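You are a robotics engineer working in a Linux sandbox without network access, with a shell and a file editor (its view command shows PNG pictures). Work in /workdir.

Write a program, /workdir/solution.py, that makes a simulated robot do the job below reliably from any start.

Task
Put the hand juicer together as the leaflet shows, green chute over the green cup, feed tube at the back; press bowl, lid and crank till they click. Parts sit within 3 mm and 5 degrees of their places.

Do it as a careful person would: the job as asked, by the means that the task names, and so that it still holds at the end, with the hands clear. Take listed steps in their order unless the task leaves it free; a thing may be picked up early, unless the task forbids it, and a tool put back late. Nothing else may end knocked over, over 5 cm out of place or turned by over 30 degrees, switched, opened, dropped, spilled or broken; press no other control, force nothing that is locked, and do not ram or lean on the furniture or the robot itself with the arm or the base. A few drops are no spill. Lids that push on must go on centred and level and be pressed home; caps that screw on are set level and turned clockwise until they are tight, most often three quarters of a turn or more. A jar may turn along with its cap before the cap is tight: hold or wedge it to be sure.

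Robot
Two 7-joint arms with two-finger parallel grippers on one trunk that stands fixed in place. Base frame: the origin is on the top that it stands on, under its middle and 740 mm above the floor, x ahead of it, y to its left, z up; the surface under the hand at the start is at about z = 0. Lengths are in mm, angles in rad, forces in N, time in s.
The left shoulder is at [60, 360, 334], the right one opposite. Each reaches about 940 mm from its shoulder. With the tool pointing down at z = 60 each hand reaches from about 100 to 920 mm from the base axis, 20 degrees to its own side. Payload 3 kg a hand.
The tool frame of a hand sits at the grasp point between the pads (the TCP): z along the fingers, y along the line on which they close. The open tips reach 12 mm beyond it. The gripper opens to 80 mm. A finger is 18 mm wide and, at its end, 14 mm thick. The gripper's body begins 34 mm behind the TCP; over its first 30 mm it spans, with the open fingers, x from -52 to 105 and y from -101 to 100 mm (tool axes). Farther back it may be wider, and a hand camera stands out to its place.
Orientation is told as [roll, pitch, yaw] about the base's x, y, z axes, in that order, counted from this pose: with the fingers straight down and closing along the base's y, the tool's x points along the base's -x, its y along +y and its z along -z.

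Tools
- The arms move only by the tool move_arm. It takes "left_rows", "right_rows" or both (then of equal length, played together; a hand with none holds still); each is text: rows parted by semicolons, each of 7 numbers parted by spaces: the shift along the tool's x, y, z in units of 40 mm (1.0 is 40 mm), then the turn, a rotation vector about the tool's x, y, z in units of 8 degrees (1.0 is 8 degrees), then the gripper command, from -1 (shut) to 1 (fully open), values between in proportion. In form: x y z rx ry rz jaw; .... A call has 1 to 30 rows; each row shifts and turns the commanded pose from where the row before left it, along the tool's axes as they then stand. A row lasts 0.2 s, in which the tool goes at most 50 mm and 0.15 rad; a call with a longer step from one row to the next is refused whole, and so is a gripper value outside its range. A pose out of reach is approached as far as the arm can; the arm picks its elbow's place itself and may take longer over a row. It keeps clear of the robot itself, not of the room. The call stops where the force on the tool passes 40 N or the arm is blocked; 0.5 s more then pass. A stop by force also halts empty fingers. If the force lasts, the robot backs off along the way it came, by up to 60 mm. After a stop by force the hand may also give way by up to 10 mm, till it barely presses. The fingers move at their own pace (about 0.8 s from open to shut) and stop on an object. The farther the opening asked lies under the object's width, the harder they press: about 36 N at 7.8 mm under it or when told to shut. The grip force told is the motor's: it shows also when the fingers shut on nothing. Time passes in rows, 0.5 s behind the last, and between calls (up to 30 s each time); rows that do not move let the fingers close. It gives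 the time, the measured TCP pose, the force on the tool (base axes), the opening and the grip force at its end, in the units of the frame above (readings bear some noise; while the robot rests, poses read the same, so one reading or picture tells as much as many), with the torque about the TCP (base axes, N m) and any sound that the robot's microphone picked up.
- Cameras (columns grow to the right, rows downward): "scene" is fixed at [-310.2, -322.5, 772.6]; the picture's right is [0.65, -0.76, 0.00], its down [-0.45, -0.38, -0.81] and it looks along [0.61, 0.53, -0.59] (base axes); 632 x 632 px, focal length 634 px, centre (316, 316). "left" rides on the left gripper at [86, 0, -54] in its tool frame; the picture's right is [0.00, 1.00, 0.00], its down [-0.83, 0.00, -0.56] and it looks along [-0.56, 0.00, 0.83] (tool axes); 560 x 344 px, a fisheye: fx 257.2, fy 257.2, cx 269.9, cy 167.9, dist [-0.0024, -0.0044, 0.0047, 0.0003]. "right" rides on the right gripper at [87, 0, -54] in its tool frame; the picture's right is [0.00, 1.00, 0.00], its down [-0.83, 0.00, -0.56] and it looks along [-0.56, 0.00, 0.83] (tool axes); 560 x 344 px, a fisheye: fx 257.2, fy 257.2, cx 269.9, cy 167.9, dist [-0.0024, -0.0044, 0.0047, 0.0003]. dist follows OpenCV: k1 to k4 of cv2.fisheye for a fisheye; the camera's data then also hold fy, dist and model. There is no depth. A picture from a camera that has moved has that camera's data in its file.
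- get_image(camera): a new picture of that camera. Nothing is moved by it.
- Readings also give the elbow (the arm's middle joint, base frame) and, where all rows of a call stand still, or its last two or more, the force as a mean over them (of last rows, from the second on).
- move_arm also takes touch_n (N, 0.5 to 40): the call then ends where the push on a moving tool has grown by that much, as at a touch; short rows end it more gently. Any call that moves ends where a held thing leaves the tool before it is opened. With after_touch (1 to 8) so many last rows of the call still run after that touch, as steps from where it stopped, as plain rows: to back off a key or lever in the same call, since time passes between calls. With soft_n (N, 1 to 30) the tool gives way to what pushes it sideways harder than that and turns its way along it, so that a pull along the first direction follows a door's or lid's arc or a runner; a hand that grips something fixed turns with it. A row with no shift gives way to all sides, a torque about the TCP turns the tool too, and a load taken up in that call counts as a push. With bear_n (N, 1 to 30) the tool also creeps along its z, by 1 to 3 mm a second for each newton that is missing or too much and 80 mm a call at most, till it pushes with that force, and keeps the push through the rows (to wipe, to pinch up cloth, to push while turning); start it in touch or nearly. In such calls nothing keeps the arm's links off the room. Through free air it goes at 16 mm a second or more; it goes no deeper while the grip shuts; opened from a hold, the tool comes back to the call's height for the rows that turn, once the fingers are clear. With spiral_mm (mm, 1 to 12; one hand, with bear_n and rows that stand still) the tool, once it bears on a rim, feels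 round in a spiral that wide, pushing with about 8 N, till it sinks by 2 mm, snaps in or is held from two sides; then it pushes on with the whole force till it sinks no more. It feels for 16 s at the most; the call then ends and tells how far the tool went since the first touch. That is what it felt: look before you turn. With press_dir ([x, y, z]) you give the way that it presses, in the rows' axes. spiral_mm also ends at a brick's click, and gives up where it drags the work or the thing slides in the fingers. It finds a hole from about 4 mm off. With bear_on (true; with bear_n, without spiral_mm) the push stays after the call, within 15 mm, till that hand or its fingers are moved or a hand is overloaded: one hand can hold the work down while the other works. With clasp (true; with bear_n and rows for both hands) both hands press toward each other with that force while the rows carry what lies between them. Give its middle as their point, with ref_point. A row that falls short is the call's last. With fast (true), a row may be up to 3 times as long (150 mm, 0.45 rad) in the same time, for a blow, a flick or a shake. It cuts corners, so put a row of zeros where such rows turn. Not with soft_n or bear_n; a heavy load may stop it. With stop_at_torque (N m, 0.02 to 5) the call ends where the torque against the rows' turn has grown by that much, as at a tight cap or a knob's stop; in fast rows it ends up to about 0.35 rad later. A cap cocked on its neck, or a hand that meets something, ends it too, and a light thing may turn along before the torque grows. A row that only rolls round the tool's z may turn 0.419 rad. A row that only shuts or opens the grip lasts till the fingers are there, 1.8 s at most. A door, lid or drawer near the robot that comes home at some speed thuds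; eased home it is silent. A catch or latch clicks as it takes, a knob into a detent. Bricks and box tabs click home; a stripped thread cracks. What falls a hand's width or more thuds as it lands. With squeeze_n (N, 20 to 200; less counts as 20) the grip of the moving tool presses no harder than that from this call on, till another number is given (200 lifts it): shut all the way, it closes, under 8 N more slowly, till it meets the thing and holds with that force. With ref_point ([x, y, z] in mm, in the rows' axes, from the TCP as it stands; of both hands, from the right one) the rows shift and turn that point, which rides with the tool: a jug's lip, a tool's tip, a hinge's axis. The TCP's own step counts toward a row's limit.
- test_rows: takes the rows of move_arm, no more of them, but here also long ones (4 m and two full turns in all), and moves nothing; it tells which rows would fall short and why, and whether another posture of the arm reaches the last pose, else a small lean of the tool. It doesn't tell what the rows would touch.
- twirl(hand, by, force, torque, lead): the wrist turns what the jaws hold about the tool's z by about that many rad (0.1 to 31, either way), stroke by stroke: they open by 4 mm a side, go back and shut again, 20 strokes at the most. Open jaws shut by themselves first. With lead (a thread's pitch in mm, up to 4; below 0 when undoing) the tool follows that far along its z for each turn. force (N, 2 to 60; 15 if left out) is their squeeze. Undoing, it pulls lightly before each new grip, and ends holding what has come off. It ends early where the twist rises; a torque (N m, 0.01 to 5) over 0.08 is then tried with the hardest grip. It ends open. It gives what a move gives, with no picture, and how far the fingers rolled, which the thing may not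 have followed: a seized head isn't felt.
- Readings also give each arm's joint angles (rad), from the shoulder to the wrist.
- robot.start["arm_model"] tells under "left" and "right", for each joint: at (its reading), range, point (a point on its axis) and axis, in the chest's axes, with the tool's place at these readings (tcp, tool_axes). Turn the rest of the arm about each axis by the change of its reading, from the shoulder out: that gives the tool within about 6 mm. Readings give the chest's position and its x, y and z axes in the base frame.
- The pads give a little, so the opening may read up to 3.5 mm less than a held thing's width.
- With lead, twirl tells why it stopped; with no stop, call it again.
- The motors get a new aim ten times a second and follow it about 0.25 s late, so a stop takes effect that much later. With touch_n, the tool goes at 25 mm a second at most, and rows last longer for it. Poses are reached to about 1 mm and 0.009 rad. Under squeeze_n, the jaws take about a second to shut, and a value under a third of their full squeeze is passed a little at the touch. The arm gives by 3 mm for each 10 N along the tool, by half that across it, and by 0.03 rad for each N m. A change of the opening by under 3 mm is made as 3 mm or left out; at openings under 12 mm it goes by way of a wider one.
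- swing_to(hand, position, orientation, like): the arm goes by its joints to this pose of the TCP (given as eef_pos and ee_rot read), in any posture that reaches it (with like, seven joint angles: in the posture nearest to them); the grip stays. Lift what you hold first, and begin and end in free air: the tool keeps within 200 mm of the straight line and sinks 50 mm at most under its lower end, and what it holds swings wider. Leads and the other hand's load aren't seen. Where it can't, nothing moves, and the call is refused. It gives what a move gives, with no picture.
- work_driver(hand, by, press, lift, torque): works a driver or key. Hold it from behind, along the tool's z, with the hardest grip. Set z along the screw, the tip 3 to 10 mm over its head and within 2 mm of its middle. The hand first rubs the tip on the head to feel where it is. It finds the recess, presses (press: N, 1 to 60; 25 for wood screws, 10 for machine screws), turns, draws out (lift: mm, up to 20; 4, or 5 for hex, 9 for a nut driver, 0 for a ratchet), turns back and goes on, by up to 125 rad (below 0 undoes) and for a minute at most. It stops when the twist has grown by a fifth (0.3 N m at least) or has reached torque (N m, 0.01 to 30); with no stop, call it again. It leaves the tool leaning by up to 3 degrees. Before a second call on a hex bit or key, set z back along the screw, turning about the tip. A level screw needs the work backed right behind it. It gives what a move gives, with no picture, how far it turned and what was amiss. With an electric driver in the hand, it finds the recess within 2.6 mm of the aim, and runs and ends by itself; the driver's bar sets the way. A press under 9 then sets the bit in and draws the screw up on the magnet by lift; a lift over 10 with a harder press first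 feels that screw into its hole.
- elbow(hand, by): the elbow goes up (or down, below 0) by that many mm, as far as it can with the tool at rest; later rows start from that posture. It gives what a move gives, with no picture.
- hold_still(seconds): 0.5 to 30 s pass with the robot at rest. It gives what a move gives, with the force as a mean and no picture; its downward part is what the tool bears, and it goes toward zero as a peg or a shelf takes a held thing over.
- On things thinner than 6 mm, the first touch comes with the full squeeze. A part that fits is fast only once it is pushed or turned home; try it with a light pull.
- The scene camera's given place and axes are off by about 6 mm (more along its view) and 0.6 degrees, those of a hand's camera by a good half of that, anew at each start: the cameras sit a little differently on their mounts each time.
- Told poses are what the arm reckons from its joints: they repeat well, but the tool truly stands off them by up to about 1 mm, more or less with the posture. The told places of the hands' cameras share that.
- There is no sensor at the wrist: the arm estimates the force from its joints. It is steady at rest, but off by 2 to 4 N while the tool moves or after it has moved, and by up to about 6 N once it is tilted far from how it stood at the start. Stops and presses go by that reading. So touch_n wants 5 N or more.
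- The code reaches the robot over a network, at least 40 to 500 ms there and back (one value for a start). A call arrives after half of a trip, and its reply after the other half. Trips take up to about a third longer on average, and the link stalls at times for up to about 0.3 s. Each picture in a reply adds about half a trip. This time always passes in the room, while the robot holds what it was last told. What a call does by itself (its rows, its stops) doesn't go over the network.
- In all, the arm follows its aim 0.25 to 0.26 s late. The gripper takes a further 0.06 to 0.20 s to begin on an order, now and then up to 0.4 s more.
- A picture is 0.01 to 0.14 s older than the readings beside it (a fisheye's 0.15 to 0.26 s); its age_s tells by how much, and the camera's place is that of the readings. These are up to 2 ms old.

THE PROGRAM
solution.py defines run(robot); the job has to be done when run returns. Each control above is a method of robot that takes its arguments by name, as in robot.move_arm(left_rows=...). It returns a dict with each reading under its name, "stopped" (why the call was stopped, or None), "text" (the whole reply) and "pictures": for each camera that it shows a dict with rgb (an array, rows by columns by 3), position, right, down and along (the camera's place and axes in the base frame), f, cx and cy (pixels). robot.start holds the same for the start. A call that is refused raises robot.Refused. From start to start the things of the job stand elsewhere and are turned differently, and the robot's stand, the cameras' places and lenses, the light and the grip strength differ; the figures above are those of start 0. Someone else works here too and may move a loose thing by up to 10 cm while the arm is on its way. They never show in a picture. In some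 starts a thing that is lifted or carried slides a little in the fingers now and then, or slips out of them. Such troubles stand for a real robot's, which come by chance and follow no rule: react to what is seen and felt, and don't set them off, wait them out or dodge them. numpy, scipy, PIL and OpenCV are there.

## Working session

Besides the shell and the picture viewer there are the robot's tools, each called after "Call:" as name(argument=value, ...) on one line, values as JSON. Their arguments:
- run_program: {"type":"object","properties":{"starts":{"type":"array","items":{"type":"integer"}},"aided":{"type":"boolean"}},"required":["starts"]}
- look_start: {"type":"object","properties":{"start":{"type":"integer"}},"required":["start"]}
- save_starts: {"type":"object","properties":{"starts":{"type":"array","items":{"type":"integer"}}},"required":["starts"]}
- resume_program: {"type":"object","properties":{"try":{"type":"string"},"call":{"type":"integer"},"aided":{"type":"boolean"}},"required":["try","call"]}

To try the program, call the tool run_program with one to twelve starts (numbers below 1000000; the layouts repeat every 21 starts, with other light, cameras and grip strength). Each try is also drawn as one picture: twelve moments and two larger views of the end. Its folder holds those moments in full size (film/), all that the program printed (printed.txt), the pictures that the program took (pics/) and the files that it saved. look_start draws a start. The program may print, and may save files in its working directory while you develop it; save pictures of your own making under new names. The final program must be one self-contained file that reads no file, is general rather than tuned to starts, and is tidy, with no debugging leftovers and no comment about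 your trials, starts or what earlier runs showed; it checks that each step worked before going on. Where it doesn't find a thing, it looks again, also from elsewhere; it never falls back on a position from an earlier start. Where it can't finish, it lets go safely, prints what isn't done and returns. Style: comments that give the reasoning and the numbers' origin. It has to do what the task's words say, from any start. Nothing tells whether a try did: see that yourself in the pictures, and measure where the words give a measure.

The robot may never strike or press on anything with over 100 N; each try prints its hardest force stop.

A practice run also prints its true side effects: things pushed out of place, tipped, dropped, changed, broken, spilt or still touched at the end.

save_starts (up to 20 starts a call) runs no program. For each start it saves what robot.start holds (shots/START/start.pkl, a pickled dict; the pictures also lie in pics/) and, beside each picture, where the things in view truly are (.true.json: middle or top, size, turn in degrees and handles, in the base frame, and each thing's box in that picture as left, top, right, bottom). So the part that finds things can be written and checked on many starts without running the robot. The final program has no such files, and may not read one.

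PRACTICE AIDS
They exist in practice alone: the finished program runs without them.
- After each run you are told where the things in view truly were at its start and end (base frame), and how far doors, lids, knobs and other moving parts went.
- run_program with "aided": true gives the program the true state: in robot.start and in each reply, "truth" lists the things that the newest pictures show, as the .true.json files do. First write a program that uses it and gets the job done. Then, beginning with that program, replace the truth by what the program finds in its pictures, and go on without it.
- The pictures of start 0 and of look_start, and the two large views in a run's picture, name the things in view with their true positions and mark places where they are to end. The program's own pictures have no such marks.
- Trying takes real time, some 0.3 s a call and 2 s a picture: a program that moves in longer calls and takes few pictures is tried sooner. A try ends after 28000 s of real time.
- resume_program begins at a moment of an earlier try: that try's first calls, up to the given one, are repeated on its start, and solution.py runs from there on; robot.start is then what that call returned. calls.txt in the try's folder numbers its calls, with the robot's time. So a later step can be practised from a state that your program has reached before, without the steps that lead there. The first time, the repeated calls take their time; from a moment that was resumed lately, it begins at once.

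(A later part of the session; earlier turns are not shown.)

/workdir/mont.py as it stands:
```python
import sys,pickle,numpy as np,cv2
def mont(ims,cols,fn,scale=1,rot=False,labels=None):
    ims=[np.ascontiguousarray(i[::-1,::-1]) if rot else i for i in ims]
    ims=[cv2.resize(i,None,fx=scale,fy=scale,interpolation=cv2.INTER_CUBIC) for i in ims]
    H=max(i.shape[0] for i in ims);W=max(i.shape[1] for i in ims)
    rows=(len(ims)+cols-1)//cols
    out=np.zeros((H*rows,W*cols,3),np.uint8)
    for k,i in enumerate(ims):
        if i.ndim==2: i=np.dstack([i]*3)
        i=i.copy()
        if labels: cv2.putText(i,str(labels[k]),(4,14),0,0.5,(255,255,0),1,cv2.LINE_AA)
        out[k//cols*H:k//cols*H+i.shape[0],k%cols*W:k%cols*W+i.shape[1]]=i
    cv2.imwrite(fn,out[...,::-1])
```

Call:
run_program(starts=[64,44,45,52], aided=true)

```text
start 64: the program ran to its end; ended at 478 s after 409 calls; force stops 0; side effects: none; picture: runs/026_start64/film.png
truly, at the start (base frame, mm): juicer stand middle [273.0, 116.0, 58.0], turned 5.0 degrees; clear juice cup middle [297.0, -68.0, 26.0], turned -98.0 degrees; green pulp cup middle [307.0, -177.0, 26.0], turned -107.0 degrees; pip sieve middle [118.0, -138.0, 9.0], turned -170.0 degrees; orange sealing ring middle [486.0, 62.0, 20.0], turned -90.0 degrees; green wiper cage middle [234.0, 330.0, 26.0], turned -65.0 degrees; steel strainer middle [346.0, 284.0, 31.0], turned 84.0 degrees; brown auger middle [391.0, -4.0, 48.0], turned 61.0 degrees; white thrust washer middle [485.0, -13.0, 20.0], turned -90.0 degrees; green pusher middle [194.0, -90.0, 16.0], turned -31.0 degrees; juicing bowl middle [468.0, 252.0, 23.0], turned -90.0 degrees; juicer lid middle [56.0, 169.0, 26.0], turned 71.0 degrees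; crank middle [181.0, 2.0, 9.0], turned -2.0 degrees; leaflet middle [643.0, 64.0, 133.0], turned -90.0 degrees; blue draining board middle [485.0, -53.0, 14.0], turned -90.0 degrees; large white ring middle [458.0, -278.0, 20.0], turned -90.0 degrees
truly, at the end (base frame, mm): juicer stand middle [273.0, 116.0, 58.0], turned 5.0 degrees; clear juice cup middle [187.0, 108.0, 38.0], turned -120.0 degrees; green pulp cup middle [278.0, 236.0, 26.0], turned 158.0 degrees; pip sieve middle [118.0, -138.0, 9.0], turned -170.0 degrees; orange sealing ring middle [486.0, 62.0, 20.0], turned -90.0 degrees; green wiper cage middle [234.0, 330.0, 26.0], turned -65.0 degrees; steel strainer middle [346.0, 284.0, 31.0], turned 84.0 degrees; brown auger middle [391.0, -4.0, 48.0], turned 61.0 degrees; white thrust washer middle [485.0, -13.0, 20.0], turned -90.0 degrees; green pusher middle [194.0, -90.0, 16.0], turned -31.0 degrees; juicing bowl middle [468.0, 252.0, 23.0], turned -90.0 degrees; juicer lid middle [56.0, 169.0, 26.0], turned 71.0 degrees; crank middle [181.0, 2.0, 9.0], turned -2.0 degrees; leaflet middle [642.0, -550.0, 133.0], turned -90.0 degrees; large white ring middle [458.0, -342.0, 20.0], turned -90.0 degrees; small white ring middle [393.0, -342.0, 20.0], turned -90.0 degrees
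Trying again, as the green cup has slipped out.
Trying again, as the green cup isn't where it was.
Trying again, as the green cup isn't where it was.
Trying again, as the green cup isn't where it was.
Trying again, as the green cup isn't where it was.
Trying again, as there is no way to take the green cup.
Trying again, as there is no way to take the green cup.
Trying again, as there is no way to take the green cup.
Not done: there is no way to take the green cup.

start 44: the program ran to its end; ended at 603 s after 481 calls; force stops 0; side effects: none; picture: runs/026_start44/film.png
truly, at the start (base frame, mm): juicer stand middle [348.0, 75.0, 58.0], turned -90.0 degrees; clear juice cup middle [265.0, -106.0, 26.0], turned 74.0 degrees; green pulp cup middle [368.0, -202.0, 26.0], turned -90.0 degrees; pip sieve middle [361.0, -115.0, 9.0], turned -72.0 degrees; orange sealing ring middle [485.0, 99.0, 20.0], turned -87.0 degrees; green wiper cage middle [128.0, 213.0, 26.0], turned 10.0 degrees; steel strainer middle [145.0, 82.0, 31.0], turned 31.0 degrees; brown auger middle [285.0, -203.0, 48.0], turned -151.0 degrees; white thrust washer middle [488.0, 24.0, 20.0], turned -87.0 degrees; green pusher middle [466.0, -208.0, 16.0], turned -172.0 degrees; juicing bowl middle [512.0, 308.0, 23.0], turned -71.0 degrees; juicer lid middle [351.0, 315.0, 26.0], turned 78.0 degrees; crank middle [237.0, 82.0, 9.0], turned 89.0 degrees; leaflet middle [648.0, -32.0, 133.0], turned -89.0 degrees; large white ring middle [458.0, -278.0, 20.0], turned -90.0 degrees; large white ring middle [458.0, -342.0, 20.0], turned -90.0 degrees
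truly, at the end (base frame, mm): juicer stand middle [348.0, 75.0, 58.0], turned -90.0 degrees; clear juice cup middle [348.0, 160.0, 38.0], turned 74.0 degrees; green pulp cup middle [348.0, -10.0, 38.0], turned -180.0 degrees; pip sieve middle [348.0, 161.0, 63.0], turned -32.0 degrees; green wiper cage middle [348.0, 74.0, 116.0], turned -4.0 degrees; steel strainer middle [348.0, 75.0, 121.0], turned -118.0 degrees; brown auger middle [348.0, 75.0, 146.0], turned -139.0 degrees; white thrust washer middle [348.0, 74.0, 150.0], turned -174.0 degrees; green pusher middle [375.0, 75.0, 178.0], turned -68.0 degrees; juicing bowl middle [348.0, 73.0, 109.0], turned -90.0 degrees; juicer lid middle [348.0, 75.0, 154.0], turned -90.0 degrees; crank middle [347.0, 34.0, 204.0], turned -92.0 degrees; leaflet middle [642.0, -550.0, 133.0], turned -90.0 degrees; large white ring middle [458.0, -342.0, 20.0], turned -90.0 degrees; small white ring middle [393.0, -342.0, 20.0], turned -90.0 degrees
Trying again, as the crank has slipped out.

start 45: the program ran to its end; ended at 736 s after 621 calls; force stops 1, the hardest at 40 N; side effects: none; picture: runs/026_start45/film.png
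truly, at the start (base frame, mm): juicer stand middle [324.0, 86.0, 58.0], turned -81.0 degrees; clear juice cup middle [380.0, -123.0, 26.0], turned -4.0 degrees; green pulp cup middle [359.0, -201.0, 26.0], turned -88.0 degrees; pip sieve middle [159.0, 45.0, 9.0], turned -36.0 degrees; orange sealing ring middle [462.0, 101.0, 20.0], turned -86.0 degrees; green wiper cage middle [220.0, 339.0, 26.0], turned -97.0 degrees; steel strainer middle [96.0, 144.0, 31.0], turned 154.0 degrees; brown auger middle [258.0, -155.0, 48.0], turned 111.0 degrees; white thrust washer middle [467.0, 26.0, 20.0], turned -86.0 degrees; green pusher middle [547.0, -213.0, 16.0], turned -55.0 degrees; juicing bowl middle [479.0, 325.0, 23.0], turned 87.0 degrees; juicer lid middle [366.0, 330.0, 26.0], turned -87.0 degrees; crank middle [103.0, -88.0, 9.0], turned -125.0 degrees; leaflet middle [649.0, 108.0, 133.0], turned -90.0 degrees; large white ring middle [458.0, -278.0, 20.0], turned -90.0 degrees; large white ring middle [458.0, -342.0, 20.0], turned -90.0 degrees
truly, at the end (base frame, mm): juicer stand middle [324.0, 86.0, 58.0], turned -81.0 degrees; clear juice cup middle [312.0, 170.0, 38.0], turned 35.0 degrees; green pulp cup middle [336.0, 1.0, 38.0], turned 175.0 degrees; pip sieve middle [311.0, 170.0, 63.0], turned -148.0 degrees; orange sealing ring middle [324.0, 85.0, 84.0], turned -148.0 degrees; green wiper cage middle [324.0, 86.0, 116.0], turned 91.0 degrees; steel strainer middle [324.0, 85.0, 121.0], turned -169.0 degrees; brown auger middle [324.0, 85.0, 146.0], turned 120.0 degrees; green pusher middle [350.0, 90.0, 176.0], turned -121.0 degrees; juicing bowl middle [324.0, 84.0, 109.0], turned -81.0 degrees; juicer lid middle [324.0, 86.0, 152.0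], turned -81.0 degrees; crank middle [331.0, 45.0, 204.0], turned -80.0 degrees; leaflet middle [642.0, -550.0, 133.0], turned -90.0 degrees; large white ring middle [458.0, -342.0, 20.0], turned -90.0 degrees; small white ring middle [393.0, -342.0, 20.0], turned -90.0 degrees
Trying again, as the ring doesn't go down into its place.

start 52: the program ran to its end; ended at 548 s after 450 calls; force stops 0; side effects: none; picture: runs/026_start52/film.png
truly, at the start (base frame, mm): juicer stand middle [331.0, 315.0, 58.0], turned -100.0 degrees; clear juice cup middle [372.0, 123.0, 26.0], turned -93.0 degrees; green pulp cup middle [354.0, 0.0, 26.0], turned 165.0 degrees; pip sieve middle [197.0, 33.0, 9.0], turned -20.0 degrees; orange sealing ring middle [458.0, 327.0, 20.0], turned -88.0 degrees; steel strainer middle [137.0, 206.0, 31.0], turned -169.0 degrees; brown auger middle [258.0, 110.0, 48.0], turned -16.0 degrees; white thrust washer middle [461.0, 253.0, 20.0], turned -88.0 degrees; green pusher middle [592.0, -29.0, 16.0], turned 72.0 degrees; juicing bowl middle [477.0, 514.0, 23.0], turned -85.0 degrees; juicer lid middle [346.0, 540.0, 26.0], turned 4.0 degrees; crank middle [464.0, 141.0, 39.0], turned -88.0 degrees; leaflet middle [642.0, -350.0, 133.0], turned -90.0 degrees; black cartridge middle [441.0, 710.0, 44.0], turned -90.0 degrees; swivel spout middle [473.0, -389.0, 45.0], turned 180.0 degrees; white cartridge middle [341.0, 710.0, 44.0], turned -90.0 degrees
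truly, at the end (base frame, mm): juicer stand middle [331.0, 315.0, 58.0], turned -100.0 degrees; clear juice cup middle [346.0, 400.0, 38.0], turned 63.0 degrees; green pulp cup middle [316.0, 230.0, 38.0], turned 155.0 degrees; pip sieve middle [346.0, 400.0, 63.0], turned 165.0 degrees; green wiper cage middle [330.0, 316.0, 116.0], turned 178.0 degrees; steel strainer middle [330.0, 315.0, 121.0], turned 107.0 degrees; brown auger middle [331.0, 315.0, 146.0], turned -55.0 degrees; green pusher middle [357.0, 310.0, 176.0], turned -163.0 degrees; juicing bowl middle [330.0, 313.0, 109.0], turned -102.0 degrees; juicer lid middle [331.0, 315.0, 152.0], turned -99.0 degrees; crank middle [464.0, 141.0, 39.0], turned -88.0 degrees; swivel spout middle [473.0, -389.0, 45.0], turned 180.0 degrees; leaflet middle [642.0, -350.0, 133.0], turned -90.0 degrees
Trying again, as there is no way to take the crank.
Trying again, as there is no way to take the crank.
Trying again, as there is no way to take the crank.
Trying again, as there is no way to take the crank.
Trying again, as there is no way to take the crank.
Trying again, as there is no way to take the crank.
Trying again, as there is no way to take the crank.
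Trying again, as there is no way to take the crank.
Not done: there is no way to take the crank.
```

```bash
cd /workdir && python3 sm.py 26 | cut -c1-3000
```

```text
026_start44: | clear#83 [crank to 432 159 7]R1 0.2/0.2 msiev0.18(v18) <#97 0.0 stopped in row 3 (right hand): the held thing left the tool  []> !!the crank has slipped out {refind crank [20, 21] True 94 -5 8 tilt 1.6 err 1.0 -1.2 0.5} | clear#108 | clear c#108 R 0.3/0.3 | green c#133 R 0.3/0.3 | sieve#159 R 0.0/0.0 | ring#186 R 0.0/0.0 | bowl#211 R 0.0/0.0 snap | cage#247 R 0.0/0.0 | straine#275 R 0.3/0.3 | auger#310 R 0.6/0.6 SLID[57](0.56>0.68 -4.5 -0.0 0.1 / 0.0 -0.2 0.0) | washer#333 L 0.0/0.0 | lid#363 R 0.0/0.0 m0.32(v63) m0.30(v64) snap | pusher#410 R 0.0/0.0 | crank#438 R 0.4/1.2 MISS[1.9, 0.4, -0.5, -2.0] snap {end t603 real 851 swings 87}
026_start45: | clear#82 [crank to 435 148 7]L 0.5/0.5 | clear c#125 R 0.0/0.0 | green c#155 R 0.3/0.3 | sieve#181 R 0.3/0.3 <#188 72.8   swung> | ring#211 R 0.0/0.0 SLID[41](0.44>0.65 -0.6 -0.5 0.6 / -0.1 -5.9 -0.0) SLID[45](0.20>0.30 -1.4 0.1 5.2 / -0.0 0.1 0.0) hand[46]0.23 hand[47]0.23 SLID[48](0.19>0.33 -4.4 0.2 -0.4 / -0.0 -14.4 -0.0) SLID[49](0.30>0.57 1.2 -0.0 -9.9 / -0.0 16.1 -0.0) !!the ring doesn't go down into its place R 0.0/0.0 SLID[54](0.40>0.51 0.5 -0.0 1.6 / -0.0 -4.5 -0.0) | ring#309 R 0.0/0.0 <#336 46.9 stopped in row 1 (right hand): the force on the tool passed its limit at 40 N (the readings are from after the stop)  []> | bowl#340 R 0.0/0.0 snap | cage#379 t R 0.0/0.0 {REFUSED #393 swing_to 238 306 145 it found no way there; nothing moved} | straine#424 R 0.5/0.6 | auger#455 R 0.6/0.6 | washer#478 R 0.0/0.0 | lid#506 R 0.0/0.0 snap | pusher#546 R 0.0/0.0 | crank#574 R 0.2/1.4 m0.32(v95) m0.34(v96) snap {end t736 real 1120 swings 121}
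026_start52: <#31 80.0   swung> | clear#82 | clear c#82 R 0.3/0.3 {REFUSED #98 swing_to 345 399 188 it found no way there; nothing moved} | green c#110 R 0.0/0.0 | sieve#136 R 0.3/0.3 {REFUSED #152 swing_to 345 402 161 it found no way there; nothing moved} | ring#165 R 0.0/0.0 | bowl#189 L 0.6/0.6 MISS[0.1, -0.6, 0.8, -2.0] snap | cage#250 L 1.1/1.1 m0.32(v45) SLID[47](0.30>0.77 3.0 -0.6 -0.8 / -0.0 -0.1 -0.0) | straine#281 R 0.3/0.3 {REFUSED #305 swing_to 293 304 232 it found no way there; nothing moved} | auger#319 R 0.0/0.0 m0.34(v54) | washer#346 R 0.0/0.0 | lid#371 L 0.6/0.6 snap | pusher#418 R 0.0/0.0 | crank#446 {no plan} !!there is no way to take the crank | crank#446 {no plan} !!there is no way to take the crank | crank#446 {no plan} !!there is no way to take the crank | crank#446 {no plan} !!there is no way to take the crank | crank#446 {no plan} !!there is no way to take the crank | crank#446 {no plan} !!there is no way to take the crank | crank#446 {no plan} !!there is no way to take the crank | crank#446 {no plan} !!there is no way to take the crank {end t548 real 799 swings 75}
026_start64: | clear#82 | clear c#82 R 0.3/0.3 | green c#107 R 0.3/0.3 <#121 36.5 stopped (right hand): the held thing left the tool; the commanded pose is now the measured one thud swung> !!the green cup has slipped out {refind green cup [25, 26] True 279 234 -0 tilt 0.0 err 0.6 -2.5 -0.2} | green c#132 R 0.0/0.0 m0.25(v27) {refind green cup [27] True 278 238 -1 tilt 0.0 err 0.2 1.6 -0.9} m0.26(v27) {refind green cup [27] True 278 238 -1 tilt 0.0 err 0.1 1.5 -1.3} !!the green cup isn't where it was {REFUSED #149 swing_to 197 220 260 it found no way there; nothing moved} {refind green cup [28, 29] True 278 234 -2 tilt 0.0 err -0.4 -2.4 -1.7} | green c#152 R 0.0/0.0 {REFUSED #157 swing_to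 229 227 233 it found no way there; nothing moved} m0.25(v30) {refind green cup [30] False} !!the green cup isn't where it was {REFUSED #177 swing_to 197 216 260 it found no way there; nothing moved} {refind green cup [31, 32] False} {refind green cup [49, 50] False} {refind green cup [51, 52] True 278 234 -2 tilt 0.0 err 0.4 -2.3 -1.6} | green c#273 R 0.0/0.0 m0.24(v53) {refind green cup [53] True 278 237 -2 tilt 0.0 err 0.3 1.3 -1.8} m0.24(v53) {refind green cup [53] True 278 237 -2 tilt 0.0 err 0.3 1.4 -1.7} !!the green cup isn't where it was {REFUSED #290 swing_to 198 220 260 it found no way there; nothing moved} {refind green cup [54, 55] True 278 233 -2 tilt 0.0 err -0.5 -2.5 -2.1} | green c#293 R 0.0/0.0 m0.23(v56) {refind green cup [56] False} !!the green cup isn't where it was {REFUSED #317 swing_to 197 216 260 it found no way there; nothing moved} {refind green cup [57, 58] False} {refind green cup [75, 76] True 237 504 0 tilt 0.0 err -40.6 267.5 0.4} | green c#405 {no plan} !!there is no way to take the green cup | green c#405 {no plan} !!there is no way to take the green cup | green c#405 {no plan} !!there is no way to take the green cup {end t478 real 717 swings 96}
```

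```bash
cd /workdir && sed -n '/== lid/,$p' runs/026_start44/log.txt | cut -c1-190 | grep -v "fit in_hand\|held err"; python3 ov.py 26:64 24,25,27,28 1.2; grep -n "heard\|thud\|snap" runs/026_start44/calls.txt | head
```

```text
== lid call 363 t454 real 694
  plan lid right grip 0 cost 1.5 lean 0.00 0.01 to 347 74 129
    sight confirm lid [63] merit 0.32 score 0.70 at 351.1 315.0 -0.2 step 1.0 0.7 -0.7 err 0.1 -0.0 -0.5 y-0.6
      #377 t477 r {'touch_n': 6.0} pos 323.7 321.4 88.6 F 0.8 -2.0 -0.3 w 53.3   []
    sight confirm lid [63, 64] merit 0.30 score 0.66 at 350.6 315.2 0.3 step -0.4 0.2 0.5 err -0.4 0.2 -0.0 y-0.7
      #380 t480 r {'touch_n': 6.0} pos 324.1 320.2 49.5 F -0.4 -1.1 0.3 w 53.3   []
      #381 t482 r {'squeeze_n': 200} pos 324.1 320.2 49.6 F -0.3 -1.2 0.2 w 36.5   []
    fit fit_near [65] score 0.63 shown 0.91 step -0.8 2.9 -1.2 / 0.1 0.3 -0.1
    fit fit_near [66] score 0.62 shown 0.77 step 0.2 0.0 -1.1 / 0.1 0.3 -0.1
      #393 t498 r {'touch_n': 6.0} pos 375.4 74.5 203.7 F 0.5 -1.6 -0.7 w 36.5   []
      #394 t500 r {'touch_n': 6.0} pos 375.8 75.0 176.8 F 0.1 -1.4 2.7 w 36.5 stopped in row 1 (right hand): TOUCH  []
    fit fit_near [67] score 0.64 shown 0.60 step -0.1 -0.3 -1.3 / -0.0 -0.0 0.1
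    fit sits [67] score 0.69 shown 1.00 step 0.3 0.7 0.7 / 0.8 -0.1 0.0
    TRUE miss 0.0 0.0 2.3 y0.0 stand err 0.9 0.1 -1.3 y-0.1
  plan lid right grip press cost 2.0 lean 0.01 0.01 to 350 75 128
    fit fit_near [68] score 0.65 shown 0.99 step -0.2 -0.8 -0.3 / -0.1 0.0 0.1
      #409 t519 r {'touch_n': 26} pos 348.2 75.1 171.6 F 0.2 -1.9 1.4 w 49.6 stopped in row 15 (right hand): TOUCH snap []
== pusher call 410 t520 real 762
  plan pusher right grip 0 cost 1.6 lean 0.00 0.00 to 376 75 160
    sight confirm pusher [69] merit 0.56 score 0.70 at 466.3 -208.7 0.9 step 1.1 -1.0 -0.1 err 0.3 -0.7 1.7
      #419 t531 r {'touch_n': 6.0} pos 466.0 -209.1 73.4 F 0.2 -2.5 -1.5 w 52.5   []
    sight confirm pusher [69, 70] merit 0.58 score 0.67 at 466.3 -208.3 0.4 step -0.1 0.4 -0.5 err 0.3 -0.3 1.1
      #422 t535 r {'touch_n': 6.0} pos 466.3 -208.0 33.0 F 0.4 -1.8 1.3 w 52.5   []
      #423 t536 r {'squeeze_n': 200} pos 466.2 -208.1 33.0 F 0.1 -1.8 1.8 w 35.3   []
    fit fit_near [71] score 0.60 shown 0.99 step 0.1 1.5 -0.1 / 0.3 0.1 -0.2
    fit fit_near [72] score 0.59 shown 0.93 step 0.0 0.1 -0.3 / 0.4 0.1 0.0
      #433 t548 r {'touch_n': 6.0} pos 375.0 74.9 202.6 F -1.2 -0.5 -1.3 w 35.3   []
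      #434 t549 r {'touch_n': 6.0} pos 375.2 75.3 194.6 F -0.3 -2.1 1.4 w 35.3 stopped in row 1 (right hand): TOUCH  []
    fit fit_near [73] score 0.60 shown 0.93 step 0.1 -0.1 -0.1 / 0.1 0.1 -0.0
    fit sits [73] score 0.73 shown 0.88 step -0.1 0.2 1.5 / 0.5 -0.3 0.0
    TRUE miss 0.0 -0.3 1.2  stand err 1.6 0.0 -0.1 y-0.2
== crank call 438 t552 real 793
  plan crank right grip 0 cost 4.1 lean 0.37 1.20 to 349 75 176
    sight confirm crank [74] merit 0.37 score 0.63 at 94.8 -5.6 7.3 step -0.1 0.0 0.0 err 2.0 -1.2 0.2
      #446 t561 r {'touch_n': 6.0} pos 176.5 36.4 57.2 F -1.2 -2.1 1.8 w 38.2   []
    sight confirm crank [74, 75] merit 0.36 score 0.59 at 94.9 -5.4 7.5 step -0.3 0.1 0.3 err 2.1 -1.1 0.5
      #449 t565 r {'touch_n': 6.0} pos 176.2 35.3 17.2 F -1.4 -1.6 1.7 w 38.2   []
      #450 t566 r {'squeeze_n': 200} pos 176.2 35.3 17.2 F -1.4 -1.5 1.8 w 20.8   []
    fit fit_near [76] score 0.70 shown 0.38 step 0.4 -1.4 0.6 / -0.0 -0.2 0.5
    fit fit_near [77] score 0.67 shown 0.39 step -0.4 -0.2 0.6 / -0.1 -0.3 -0.2
      #461 t580 r {'touch_n': 6.0} pos 354.7 0.0 237.0 F -4.5 -3.1 1.6 w 20.8   []
      #462 t581 r {'touch_n': 6.0} pos 355.0 -0.2 227.7 F -4.6 -5.4 5.1 w 20.8   []
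    fit fit_near [78] score 0.65 shown 0.42 step -0.6 -0.0 -0.3 / 0.0 0.0 -0.2
    fit sits [78] score 0.77 shown 0.52 step 0.9 0.7 0.7 / 0.7 1.4 -0.5
    TRUE miss 1.9 0.4 -0.5 y-2.0 stand err -0.0 0.6 -0.3 y-0.1
  plan crank right grip press cost 1.7 lean 0.03 0.03 to 349 75 176
    fit fit_near [79] score 0.53 shown 0.86 step 1.3 0.7 1.4 / 0.0 -0.1 -0.0
      #476 t597 r {'touch_n': 26} pos 349.1 76.4 217.5 F -0.1 -2.0 4.3 w 0.0 stopped in row 18 (right hand): TOUCH snap []
end t603 real 851 swings 87
```

View /workdir/tmp/o.png

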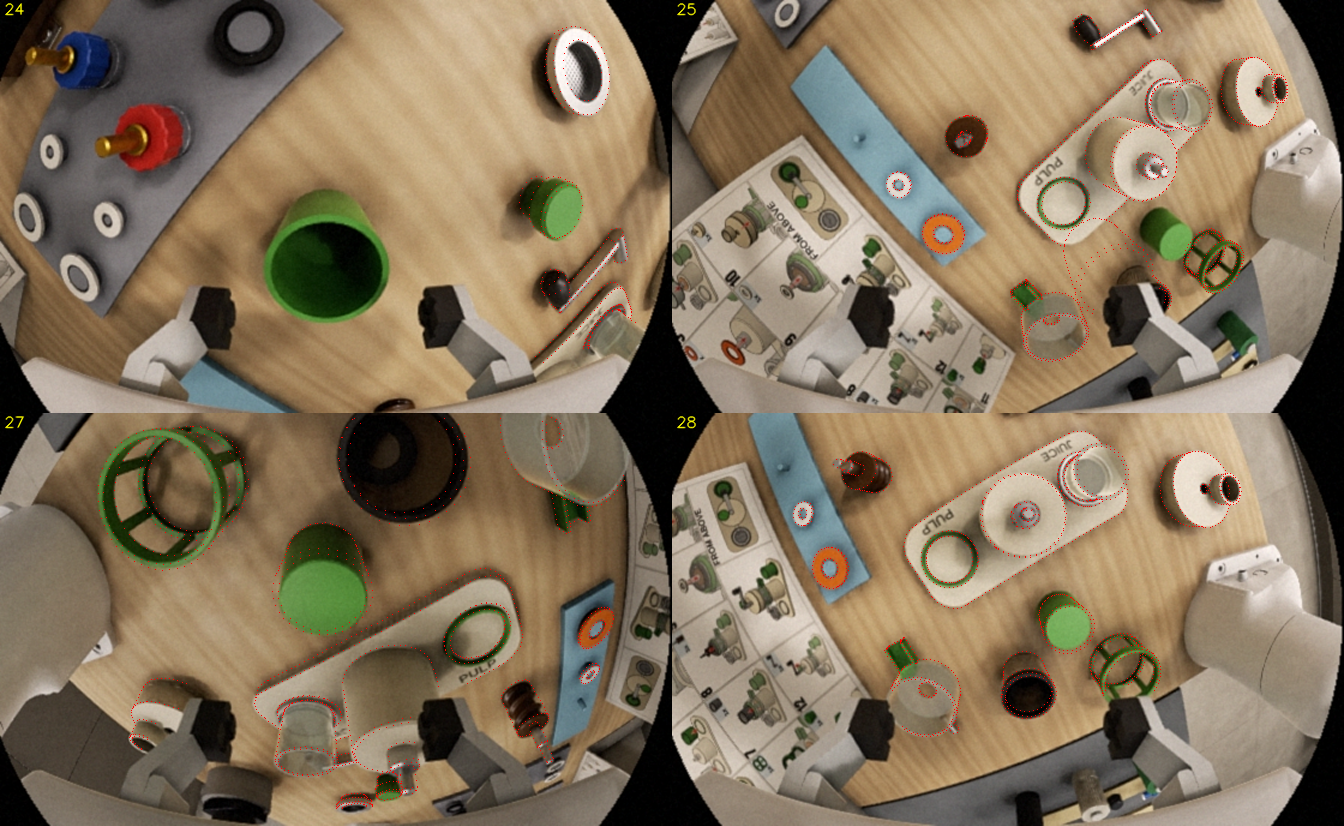

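```bash
cd /workdir && grep -B3 "touch_n': 26\|touch_n': 36" runs/02[4-6]*/log.txt runs/01[5-9]*/log.txt | grep -v "fit \|^--" | cut -c6-200 | sed 's/stopped in row//;s/log.txt//' ; grep -h "snap\|click" runs/02[4-6]*/log.txt | grep -v "touch_n': 26" | cut -c1-150
```

```text
024_start27/-      #370 test: right hand would fall short: row 7 (row 7: the arm would meet the other arm; short by 67.0 mm and 0.0 rad; no clear posture reaches the last pose from here; i
024_start27/-  plan bowl right grip press cost 3.1 lean 0.31 0.31 to 329 390 87
024_start27/:      #380 t568 r {'touch_n': 26} pos 328.4 390.7 146.7 F -0.1 -1.0 2.9 w 73.4  17 (right hand): TOUCH snap []
024_start27/-  plan lid right grip press cost 4.2 lean 0.29 0.29 to 329 389 127
024_start27/-      REFUSED #539 swing_to 329 389 218 it found no way there; nothing moved
024_start27/:      #545 t822 r {'touch_n': 26} pos 328.5 390.8 172.8 F -0.9 -0.9 0.9 w 50.1  18 (right hand): TOUCH  []
024_start27/-    TRUE miss 0.9 -0.7 -0.5 y-1.0 stand err -2.5 -0.9 0.5 y-0.1
024_start27/-  plan crank right grip press cost 3.1 lean 0.31 0.31 to 328 390 176
024_start27/:      #610 t915 r {'touch_n': 26} pos 329.0 392.4 219.8 F -1.2 -3.9 23.4 w 0.0  snap []
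024_start43/-    TRUE miss -0.1 -0.2 0.8 y0.0 stand err -1.3 -0.3 -0.4 y-0.7
024_start43/-  plan bowl right grip press cost 1.7 lean 0.01 0.01 to 272 116 88
024_start43/:      #255 t332 r {'touch_n': 26} pos 273.3 116.2 144.8 F -0.7 0.3 -0.2 w 71.8  16 (right hand): TOUCH snap []
026_start44/-    TRUE miss -1.1 0.0 0.8 y0.0 stand err 0.3 -0.7 -0.9 y-0.1
026_start44/-  plan bowl right grip press cost 1.7 lean 0.01 0.01 to 349 74 87
026_start44/:      #246 t313 r {'touch_n': 26} pos 348.6 75.0 144.7 F -0.6 -1.0 0.7 w 71.8  15 (right hand): TOUCH snap []
026_start44/-    TRUE miss 0.0 0.0 2.3 y0.0 stand err 0.9 0.1 -1.3 y-0.1
026_start44/-  plan lid right grip press cost 2.0 lean 0.01 0.01 to 350 75 128
026_start44/:      #409 t519 r {'touch_n': 26} pos 348.2 75.1 171.6 F 0.2 -1.9 1.4 w 49.6  15 (right hand): TOUCH snap []
026_start44/-    TRUE miss 1.9 0.4 -0.5 y-2.0 stand err -0.0 0.6 -0.3 y-0.1
026_start44/-  plan crank right grip press cost 1.7 lean 0.03 0.03 to 349 75 176
026_start44/:      #476 t597 r {'touch_n': 26} pos 349.1 76.4 217.5 F -0.1 -2.0 4.3 w 0.0  18 (right hand): TOUCH snap []
026_start45/-    TRUE miss -0.1 -0.3 0.8 y0.0 stand err -0.8 0.6 -0.8 y-0.5
026_start45/-  plan bowl right grip press cost 1.7 lean 0.00 0.00 to 324 87 87
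026_start45/:      #378 t449 r {'touch_n': 26} pos 323.8 87.3 144.1 F 0.1 3.0 2.5 w 72.0  16 (right hand): TOUCH snap []
026_start45/-    TRUE miss 0.0 0.0 2.3 y0.0 stand err -1.3 1.2 -0.6 y-0.7
026_start45/-  plan lid right grip press cost 2.0 lean 0.01 0.01 to 324 87 128
026_start45/:      #545 t645 r {'touch_n': 26} pos 323.8 85.0 170.7 F 0.3 1.2 1.2 w 50.4  17 (right hand): TOUCH snap []
026_start45/-    TRUE miss 1.5 -0.2 0.5 y1.0 stand err 0.0 -1.2 0.7 y0.1
026_start45/-  plan crank right grip press cost 1.7 lean 0.03 0.03 to 323 85 175
026_start45/:      #616 t729 r {'touch_n': 26} pos 324.7 86.1 217.3 F 0.1 2.5 1.2 w 0.0  17 (right hand): TOUCH snap []
026_start52/-    TRUE miss 0.1 -0.6 0.8 y-2.0 stand err 0.5 -0.9 -0.2 y0.2
026_start52/-  plan bowl right grip press cost 2.1 lean 0.01 0.01 to 332 314 87
026_start52/:      #249 t298 r {'touch_n': 26} pos 331.3 315.7 145.1 F 0.6 -0.4 2.2 w 72.0  18 (right hand): TOUCH snap []
026_start52/-    TRUE miss 0.0 0.0 2.3 y1.0 stand err -0.2 -0.3 -1.2 y0.2
026_start52/-  plan lid right grip press cost 2.3 lean 0.01 0.01 to 331 315 128
026_start52/:      #417 t503 r {'touch_n': 26} pos 330.7 316.5 171.2 F -4.5 -7.1 24.6 w 50.0  snap []
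015_start5/-    TRUE miss -0.1 -0.0 0.9 y-0.0 stand err 1.5 -2.4 0.0 y-0.2
015_start5/-  plan bowl left grip press cost 2.1 lean 0.01 0.01 to 353 75 87
015_start5/:      #164 t262 l {'touch_n': 26} pos 351.9 76.8 144.5 F -1.1 0.4 0.4 w 71.7  15 (left hand): the force on the tool changed by as much as was asked; the commanded
017_start5/-    TRUE miss 1.0 -0.0 0.3 y-0.0 stand err -1.1 -0.5 -0.7 y-0.4
017_start5/-  plan lid right grip press cost 1.9 lean 0.00 0.00 to 350 78 129
017_start5/:      #290 t499 r {'touch_n': 26} pos 350.6 79.1 170.4 F 1.0 0.8 0.8 w 50.3  18 (right hand): TOUCH snap []
018_start5/-    TRUE miss 1.0 -0.0 2.3 y-1.0 stand err -1.1 -0.4 -1.0 y-0.4
018_start5/-  plan lid right grip press cost 1.9 lean 0.00 0.00 to 350 78 128
018_start5/:      #280 t486 r {'touch_n': 26} pos 350.0 77.4 170.7 F -1.3 -1.3 1.8 w 50.3  17 (right hand): TOUCH snap []
018_start5/-    TRUE miss 1.9 -1.0 0.5 y-1.0 stand err -0.4 -0.3 -0.3 y-0.5
018_start5/-  plan crank right grip press cost 1.6 lean 0.01 0.01 to 350 77 176
018_start5/:      #321 t548 r {'touch_n': 26} pos 349.9 78.0 217.8 F 0.1 -0.1 2.7 w 0.0  18 (right hand): TOUCH snap []
019_start0/-    TRUE miss -0.1 0.0 0.8 y0.0 stand err -1.7 -1.3 -0.1 y0.1
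019_start0/-  plan bowl right grip press cost 2.1 lean 0.01 0.01 to 346 174 87
019_start0/:      #194 t383 r {'touch_n': 26} pos 344.3 173.3 145.1 F 2.1 -0.2 0.8 w 72.2  16 (right hand): TOUCH snap []
019_start0/-    TRUE miss 0.0 0.0 2.3 y0.0 stand err -2.9 0.1 -0.5 y0.1
019_start0/-  plan lid right grip press cost 2.3 lean 0.01 0.01 to 346 175 128
019_start0/:      #295 t567 r {'touch_n': 26} pos 344.1 174.6 170.7 F 0.7 1.0 1.7 w 50.3  18 (right hand): TOUCH snap []
      #525 t789 l {'touch_n': 6.0} pos 348.3 410.9 176.1 F 1.4 -0.5 -3.6 w 35.6 stopped in row 1 (left hand): TOUCH snap []
```

```bash
cd /workdir && python3 ov.py 26:44 67,68,71,73,78,79 1 && sed -n '/== ring call 211/,/== bowl/p' runs/026_start45/log.txt | cut -c1-170 | grep -v "held err"
```

```text
== ring call 211 t269 real 456
  plan ring right grip 0 cost 1.7 lean 0.00 0.00 to 324 85 82
    sight confirm ring [38] merit 0.54 score 0.82 at 462.0 101.6 17.6 step -0.0 2.7 -1.8 err -0.0 0.6 -0.5
      #220 t280 r {'touch_n': 6.0} pos 462.0 101.0 68.0 F -0.7 0.9 0.5 w 63.5   []
    sight confirm ring [38, 39] merit 0.49 score 0.73 at 462.2 101.4 18.4 step 0.2 -0.2 0.7 err 0.2 0.4 0.3
      #223 t283 r {'touch_n': 6.0} pos 462.3 100.7 28.8 F 0.5 0.7 -0.2 w 63.5   []
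      #224 t285 r {'squeeze_n': 20} pos 462.3 100.7 28.8 F 0.5 0.7 -0.2 w 45.8   []
    fit in_hand [40] score 0.54 shown 0.83 step 1.4 0.4 0.2 / -0.0 0.5 0.0
    fit in_hand [40] score 0.56 shown 0.83 step 2.2 0.4 -0.5 / -0.0 0.3 0.0
    fit fit_near [40] score 0.65 shown 0.64 step -0.9 0.9 -0.3 / 0.0 -0.2 -0.1
      #230 t292 r {'touch_n': 6.0} pos 324.7 84.4 106.0 F -0.8 2.6 0.3 w 45.6 stopped in row 8 (right hand): TOUCH  []
    fit in_hand [41] score 0.44 shown 0.82 step -0.6 -0.3 -0.9 / -0.0 -0.4 -0.0
    fit in_hand [41] score 0.65 shown 0.82 step -0.6 -0.5 0.6 / -0.1 -5.9 -0.0
    fit fit_near [41] score 0.60 shown 0.59 step -0.1 -0.0 -0.4 / 0.1 -0.1 0.0
      #235 t297 r {'touch_n': 6.0} pos 324.5 85.4 105.7 F -0.5 1.4 0.5 w 45.6 stopped in row 7 (right hand): TOUCH  []
    fit in_hand [42] score 0.62 shown 0.83 step -0.4 -0.1 0.3 / -0.1 -0.7 -0.0
    fit in_hand [42] score 0.63 shown 0.83 step -0.3 -0.1 0.2 / -0.0 -1.0 -0.0
    fit fit_near [42] score 0.63 shown 0.64 step -0.1 -0.0 -0.2 / 0.1 -0.1 0.0
      #240 t301 r {'touch_n': 6.0} pos 326.3 86.9 107.3 F 0.2 0.3 0.2 w 45.6 stopped in row 6 (right hand): TOUCH  []
    fit in_hand [43] score 0.64 shown 0.83 step -0.1 -0.1 0.1 / -0.0 -0.3 -0.0
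    fit in_hand [43] score 0.64 shown 0.83 step 0.1 -0.1 0.0 / -0.0 -0.6 -0.0
    fit fit_near [43] score 0.64 shown 0.64 step 0.1 -0.1 -0.2 / 0.1 -0.1 0.0
      #245 t306 r {'touch_n': 6.0} pos 325.4 87.5 106.8 F 0.4 1.3 -0.5 w 45.6 stopped in row 6 (right hand): TOUCH  []
    fit in_hand [44] score 0.63 shown 0.83 step 0.2 0.0 -0.1 / -0.0 0.0 -0.0
    fit in_hand [44] score 0.63 shown 0.83 step 0.3 0.0 -0.2 / -0.0 -0.1 -0.0
    fit fit_near [44] score 0.65 shown 0.64 step 0.1 0.1 -0.2 / 0.1 -0.1 0.0
      #250 t311 r {'touch_n': 6.0} pos 322.9 88.3 103.3 F -0.9 1.3 0.4 w 45.2 stopped in row 8 (right hand): TOUCH  []
    fit in_hand [45] score 0.20 shown 0.82 step 0.1 -0.2 0.3 / -0.0 -0.1 -0.0
    fit in_hand [45] score 0.30 shown 0.82 step -1.4 0.1 5.2 / -0.0 0.1 0.0
    fit fit_near [45] score 0.59 shown 0.65 step -0.2 -0.1 -0.3 / 0.1 -0.1 -0.0
      #255 t315 r {'touch_n': 6.0} pos 322.3 87.6 104.1 F 0.3 0.7 0.5 w 45.2 stopped in row 5 (right hand): TOUCH  []
    fit in_hand [46] score 0.23 shown 0.82 step -0.1 -0.1 0.0 / -0.0 0.2 -0.0
    fit in_hand [46] score 0.29 shown 0.81 step 2.0 0.3 5.5 / -0.0 2.0 -0.0
    fit fit_near [46] score 0.62 shown 0.63 step 0.2 0.1 -0.0 / 0.1 -0.1 -0.0
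      #260 t319 r {'touch_n': 6.0} pos 323.1 86.4 104.1 F 1.4 3.8 1.2 w 45.2 stopped in row 5 (right hand): TOUCH  []
    fit in_hand [47] score 0.23 shown 0.82 step -0.0 0.0 -0.1 / -0.0 0.4 -0.0
    fit in_hand [47] score 0.31 shown 0.82 step 3.1 -0.0 5.1 / -0.0 1.2 -0.0
    fit fit_near [47] score 0.59 shown 0.60 step -0.0 -0.2 -0.0 / 0.1 -0.0 -0.0
      #265 t323 r {'touch_n': 6.0} pos 324.9 82.8 107.4 F -0.2 2.3 0.6 w 45.2 stopped in row 3 (right hand): TOUCH  []
    fit in_hand [48] score 0.19 shown 0.82 step -0.1 0.0 -0.2 / 0.0 -0.0 0.0
    fit in_hand [48] score 0.33 shown 0.92 step -4.4 0.2 -0.4 / -0.0 -14.4 -0.0
    fit fit_near [48] score 0.60 shown 0.60 step -0.2 0.1 -0.2 / 0.1 -0.1 -0.0
      #270 t327 r {'touch_n': 6.0} pos 325.7 91.9 106.3 F -3.4 1.3 0.1 w 45.2 stopped in row 3 (right hand): TOUCH  []
    fit in_hand [49] score 0.30 shown 0.93 step -0.6 -0.0 0.7 / -0.0 -0.2 -0.0
    fit in_hand [49] score 0.57 shown 0.82 step 1.2 -0.0 -9.9 / -0.0 16.1 -0.0
    fit fit_near [49] score 0.62 shown 0.71 step 0.4 0.2 -0.0 / 0.1 -0.0 0.1
      #275 t332 r {'touch_n': 6.0} pos 326.2 90.4 107.9 F 0.4 2.2 0.6 w 45.2 stopped in row 5 (right hand): TOUCH  []
    fit in_hand [50] score 0.59 shown 0.81 step 0.5 -0.2 -0.2 / -0.0 -0.3 -0.0
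    fit in_hand [50] score 0.59 shown 0.82 step 1.4 -0.1 -0.9 / -0.0 -1.3 -0.0
    fit fit_near [50] score 0.62 shown 0.64 step -0.3 -0.2 0.0 / 0.1 -0.1 -0.0
      #280 t336 r {'touch_n': 6.0} pos 320.8 87.6 107.2 F -0.1 0.3 0.9 w 45.2 stopped in row 5 (right hand): TOUCH  []
    fit in_hand [51] score 0.57 shown 0.82 step 0.3 0.0 -0.3 / -0.1 -0.0 -0.0
    fit in_hand [51] score 0.58 shown 0.82 step 1.0 0.0 -0.8 / -0.1 -0.6 -0.0
    fit fit_near [51] score 0.60 shown 0.64 step 0.1 0.3 -0.3 / 0.0 -0.1 -0.0
      #285 t341 r {'touch_n': 6.0} pos 322.0 84.0 106.1 F 1.5 2.0 0.9 w 45.2 stopped in row 7 (right hand): TOUCH  []
    fit in_hand [52] score 0.57 shown 0.82 step -0.0 -0.1 0.1 / -0.1 -0.2 -0.0
    fit in_hand [52] score 0.57 shown 0.82 step 0.3 -0.0 -0.1 / -0.1 -0.5 -0.0
    fit fit_near [52] score 0.60 shown 0.65 step -0.1 -0.2 -0.1 / 0.0 -0.1 0.0
      #290 t345 r {'touch_n': 6.0} pos 324.4 81.9 107.2 F 0.2 0.6 1.9 w 45.2 stopped in row 5 (right hand): TOUCH  []
    fit in_hand [53] score 0.59 shown 0.82 step 0.0 0.0 -0.1 / -0.1 -0.1 -0.0
    fit in_hand [53] score 0.60 shown 0.82 step 0.2 0.0 -0.2 / -0.1 -0.2 -0.0
    fit fit_near [53] score 0.63 shown 0.65 step 0.0 0.0 -0.2 / 0.1 -0.1 0.0
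      #295 t350 r {'touch_n': 6.0} pos 327.3 84.2 107.7 F 0.5 1.7 0.1 w 45.2 stopped in row 6 (right hand): TOUCH  []
  !! the ring doesn't go down into its place
  plan ring right grip 0 cost 0.0 lean 0.00 0.00 to 462 101 18
    fit in_hand [54] score 0.40 shown 0.82 step 0.0 0.2 1.3 / 0.0 -1.3 0.0
    fit in_hand [54] score 0.51 shown 0.82 step 0.5 -0.0 1.6 / -0.0 -4.5 -0.0
    fit in_hand [55] score 0.60 shown 0.82 step -0.2 -0.1 0.2 / -0.1 -0.2 -0.0
    fit in_hand [55] score 0.60 shown 0.82 step -0.5 -0.0 0.4 / -0.1 -0.1 -0.0
      #307 t362 r {'touch_n': 6.0} pos 462.4 101.5 27.9 F -0.5 1.4 1.6 w 45.2 stopped in row 5 (right hand): TOUCH  []
== ring call 309 t364 real 613
  plan ring right grip 0 cost 1.7 lean 0.00 0.00 to 324 86 82
    sight confirm ring [56] merit 0.51 score 0.80 at 462.6 102.7 17.5 step -0.0 1.4 -1.8 err 0.6 0.7 -0.6
      #319 t377 r {'touch_n': 6.0} pos 462.2 102.3 66.6 F -0.4 0.3 -0.1 w 63.3   []
    sight confirm ring [56, 57] merit 0.47 score 0.73 at 462.7 102.3 18.2 step 0.1 -0.4 0.7 err 0.7 0.3 0.1
      #322 t380 r {'touch_n': 6.0} pos 462.6 101.8 28.7 F -0.3 2.2 -0.1 w 63.3   []
      #323 t382 r {'squeeze_n': 20} pos 463.0 101.2 28.9 F 0.0 1.3 -0.2 w 46.9   []
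    fit in_hand [58] score 0.61 shown 0.85 step 0.0 -0.3 0.1 / 0.0 -0.2 -0.0
    fit in_hand [58] score 0.61 shown 0.85 step 0.3 -0.3 -0.1 / 0.0 -0.5 -0.0
    fit fit_near [58] score 0.62 shown 0.86 step -0.6 -1.3 0.1 / 0.1 0.1 0.1
      #330 t391 r {'touch_n': 6.0} pos 323.8 86.5 106.6 F 0.3 1.8 0.3 w 46.9 stopped in row 7 (right hand): TOUCH  []
    fit in_hand [59] score 0.66 shown 0.85 step -0.1 -0.1 0.0 / 0.0 0.1 -0.0
    fit in_hand [59] score 0.66 shown 0.85 step -0.2 -0.1 0.1 / 0.0 0.2 -0.0
    fit fit_near [59] score 0.61 shown 0.81 step -0.2 0.0 0.4 / 0.1 0.2 -0.0
      #335 t395 r {'touch_n': 6.0} pos 324.2 85.4 101.0 F -0.5 1.1 0.0 w 46.9   []
      #336 t396 r {'touch_n': 6.0} pos 324.6 85.8 94.4 F -0.5 1.7 -0.5 w 46.9 stopped in row 1 (right hand): the force on the tool passed its limit at 40 N (the readings 
    fit fit_near [60] score 0.62 shown 0.95 step 0.1 -0.3 -0.1 / -0.0 0.1 -0.0
    fit sits [60] score 0.82 shown 0.78 step -0.1 0.6 0.3 / -0.0 0.2 -0.0
    TRUE miss 1.0 -0.2 0.1  stand err -1.3 0.8 -0.1 y-0.6
== bowl call 340 t399 real 661
```

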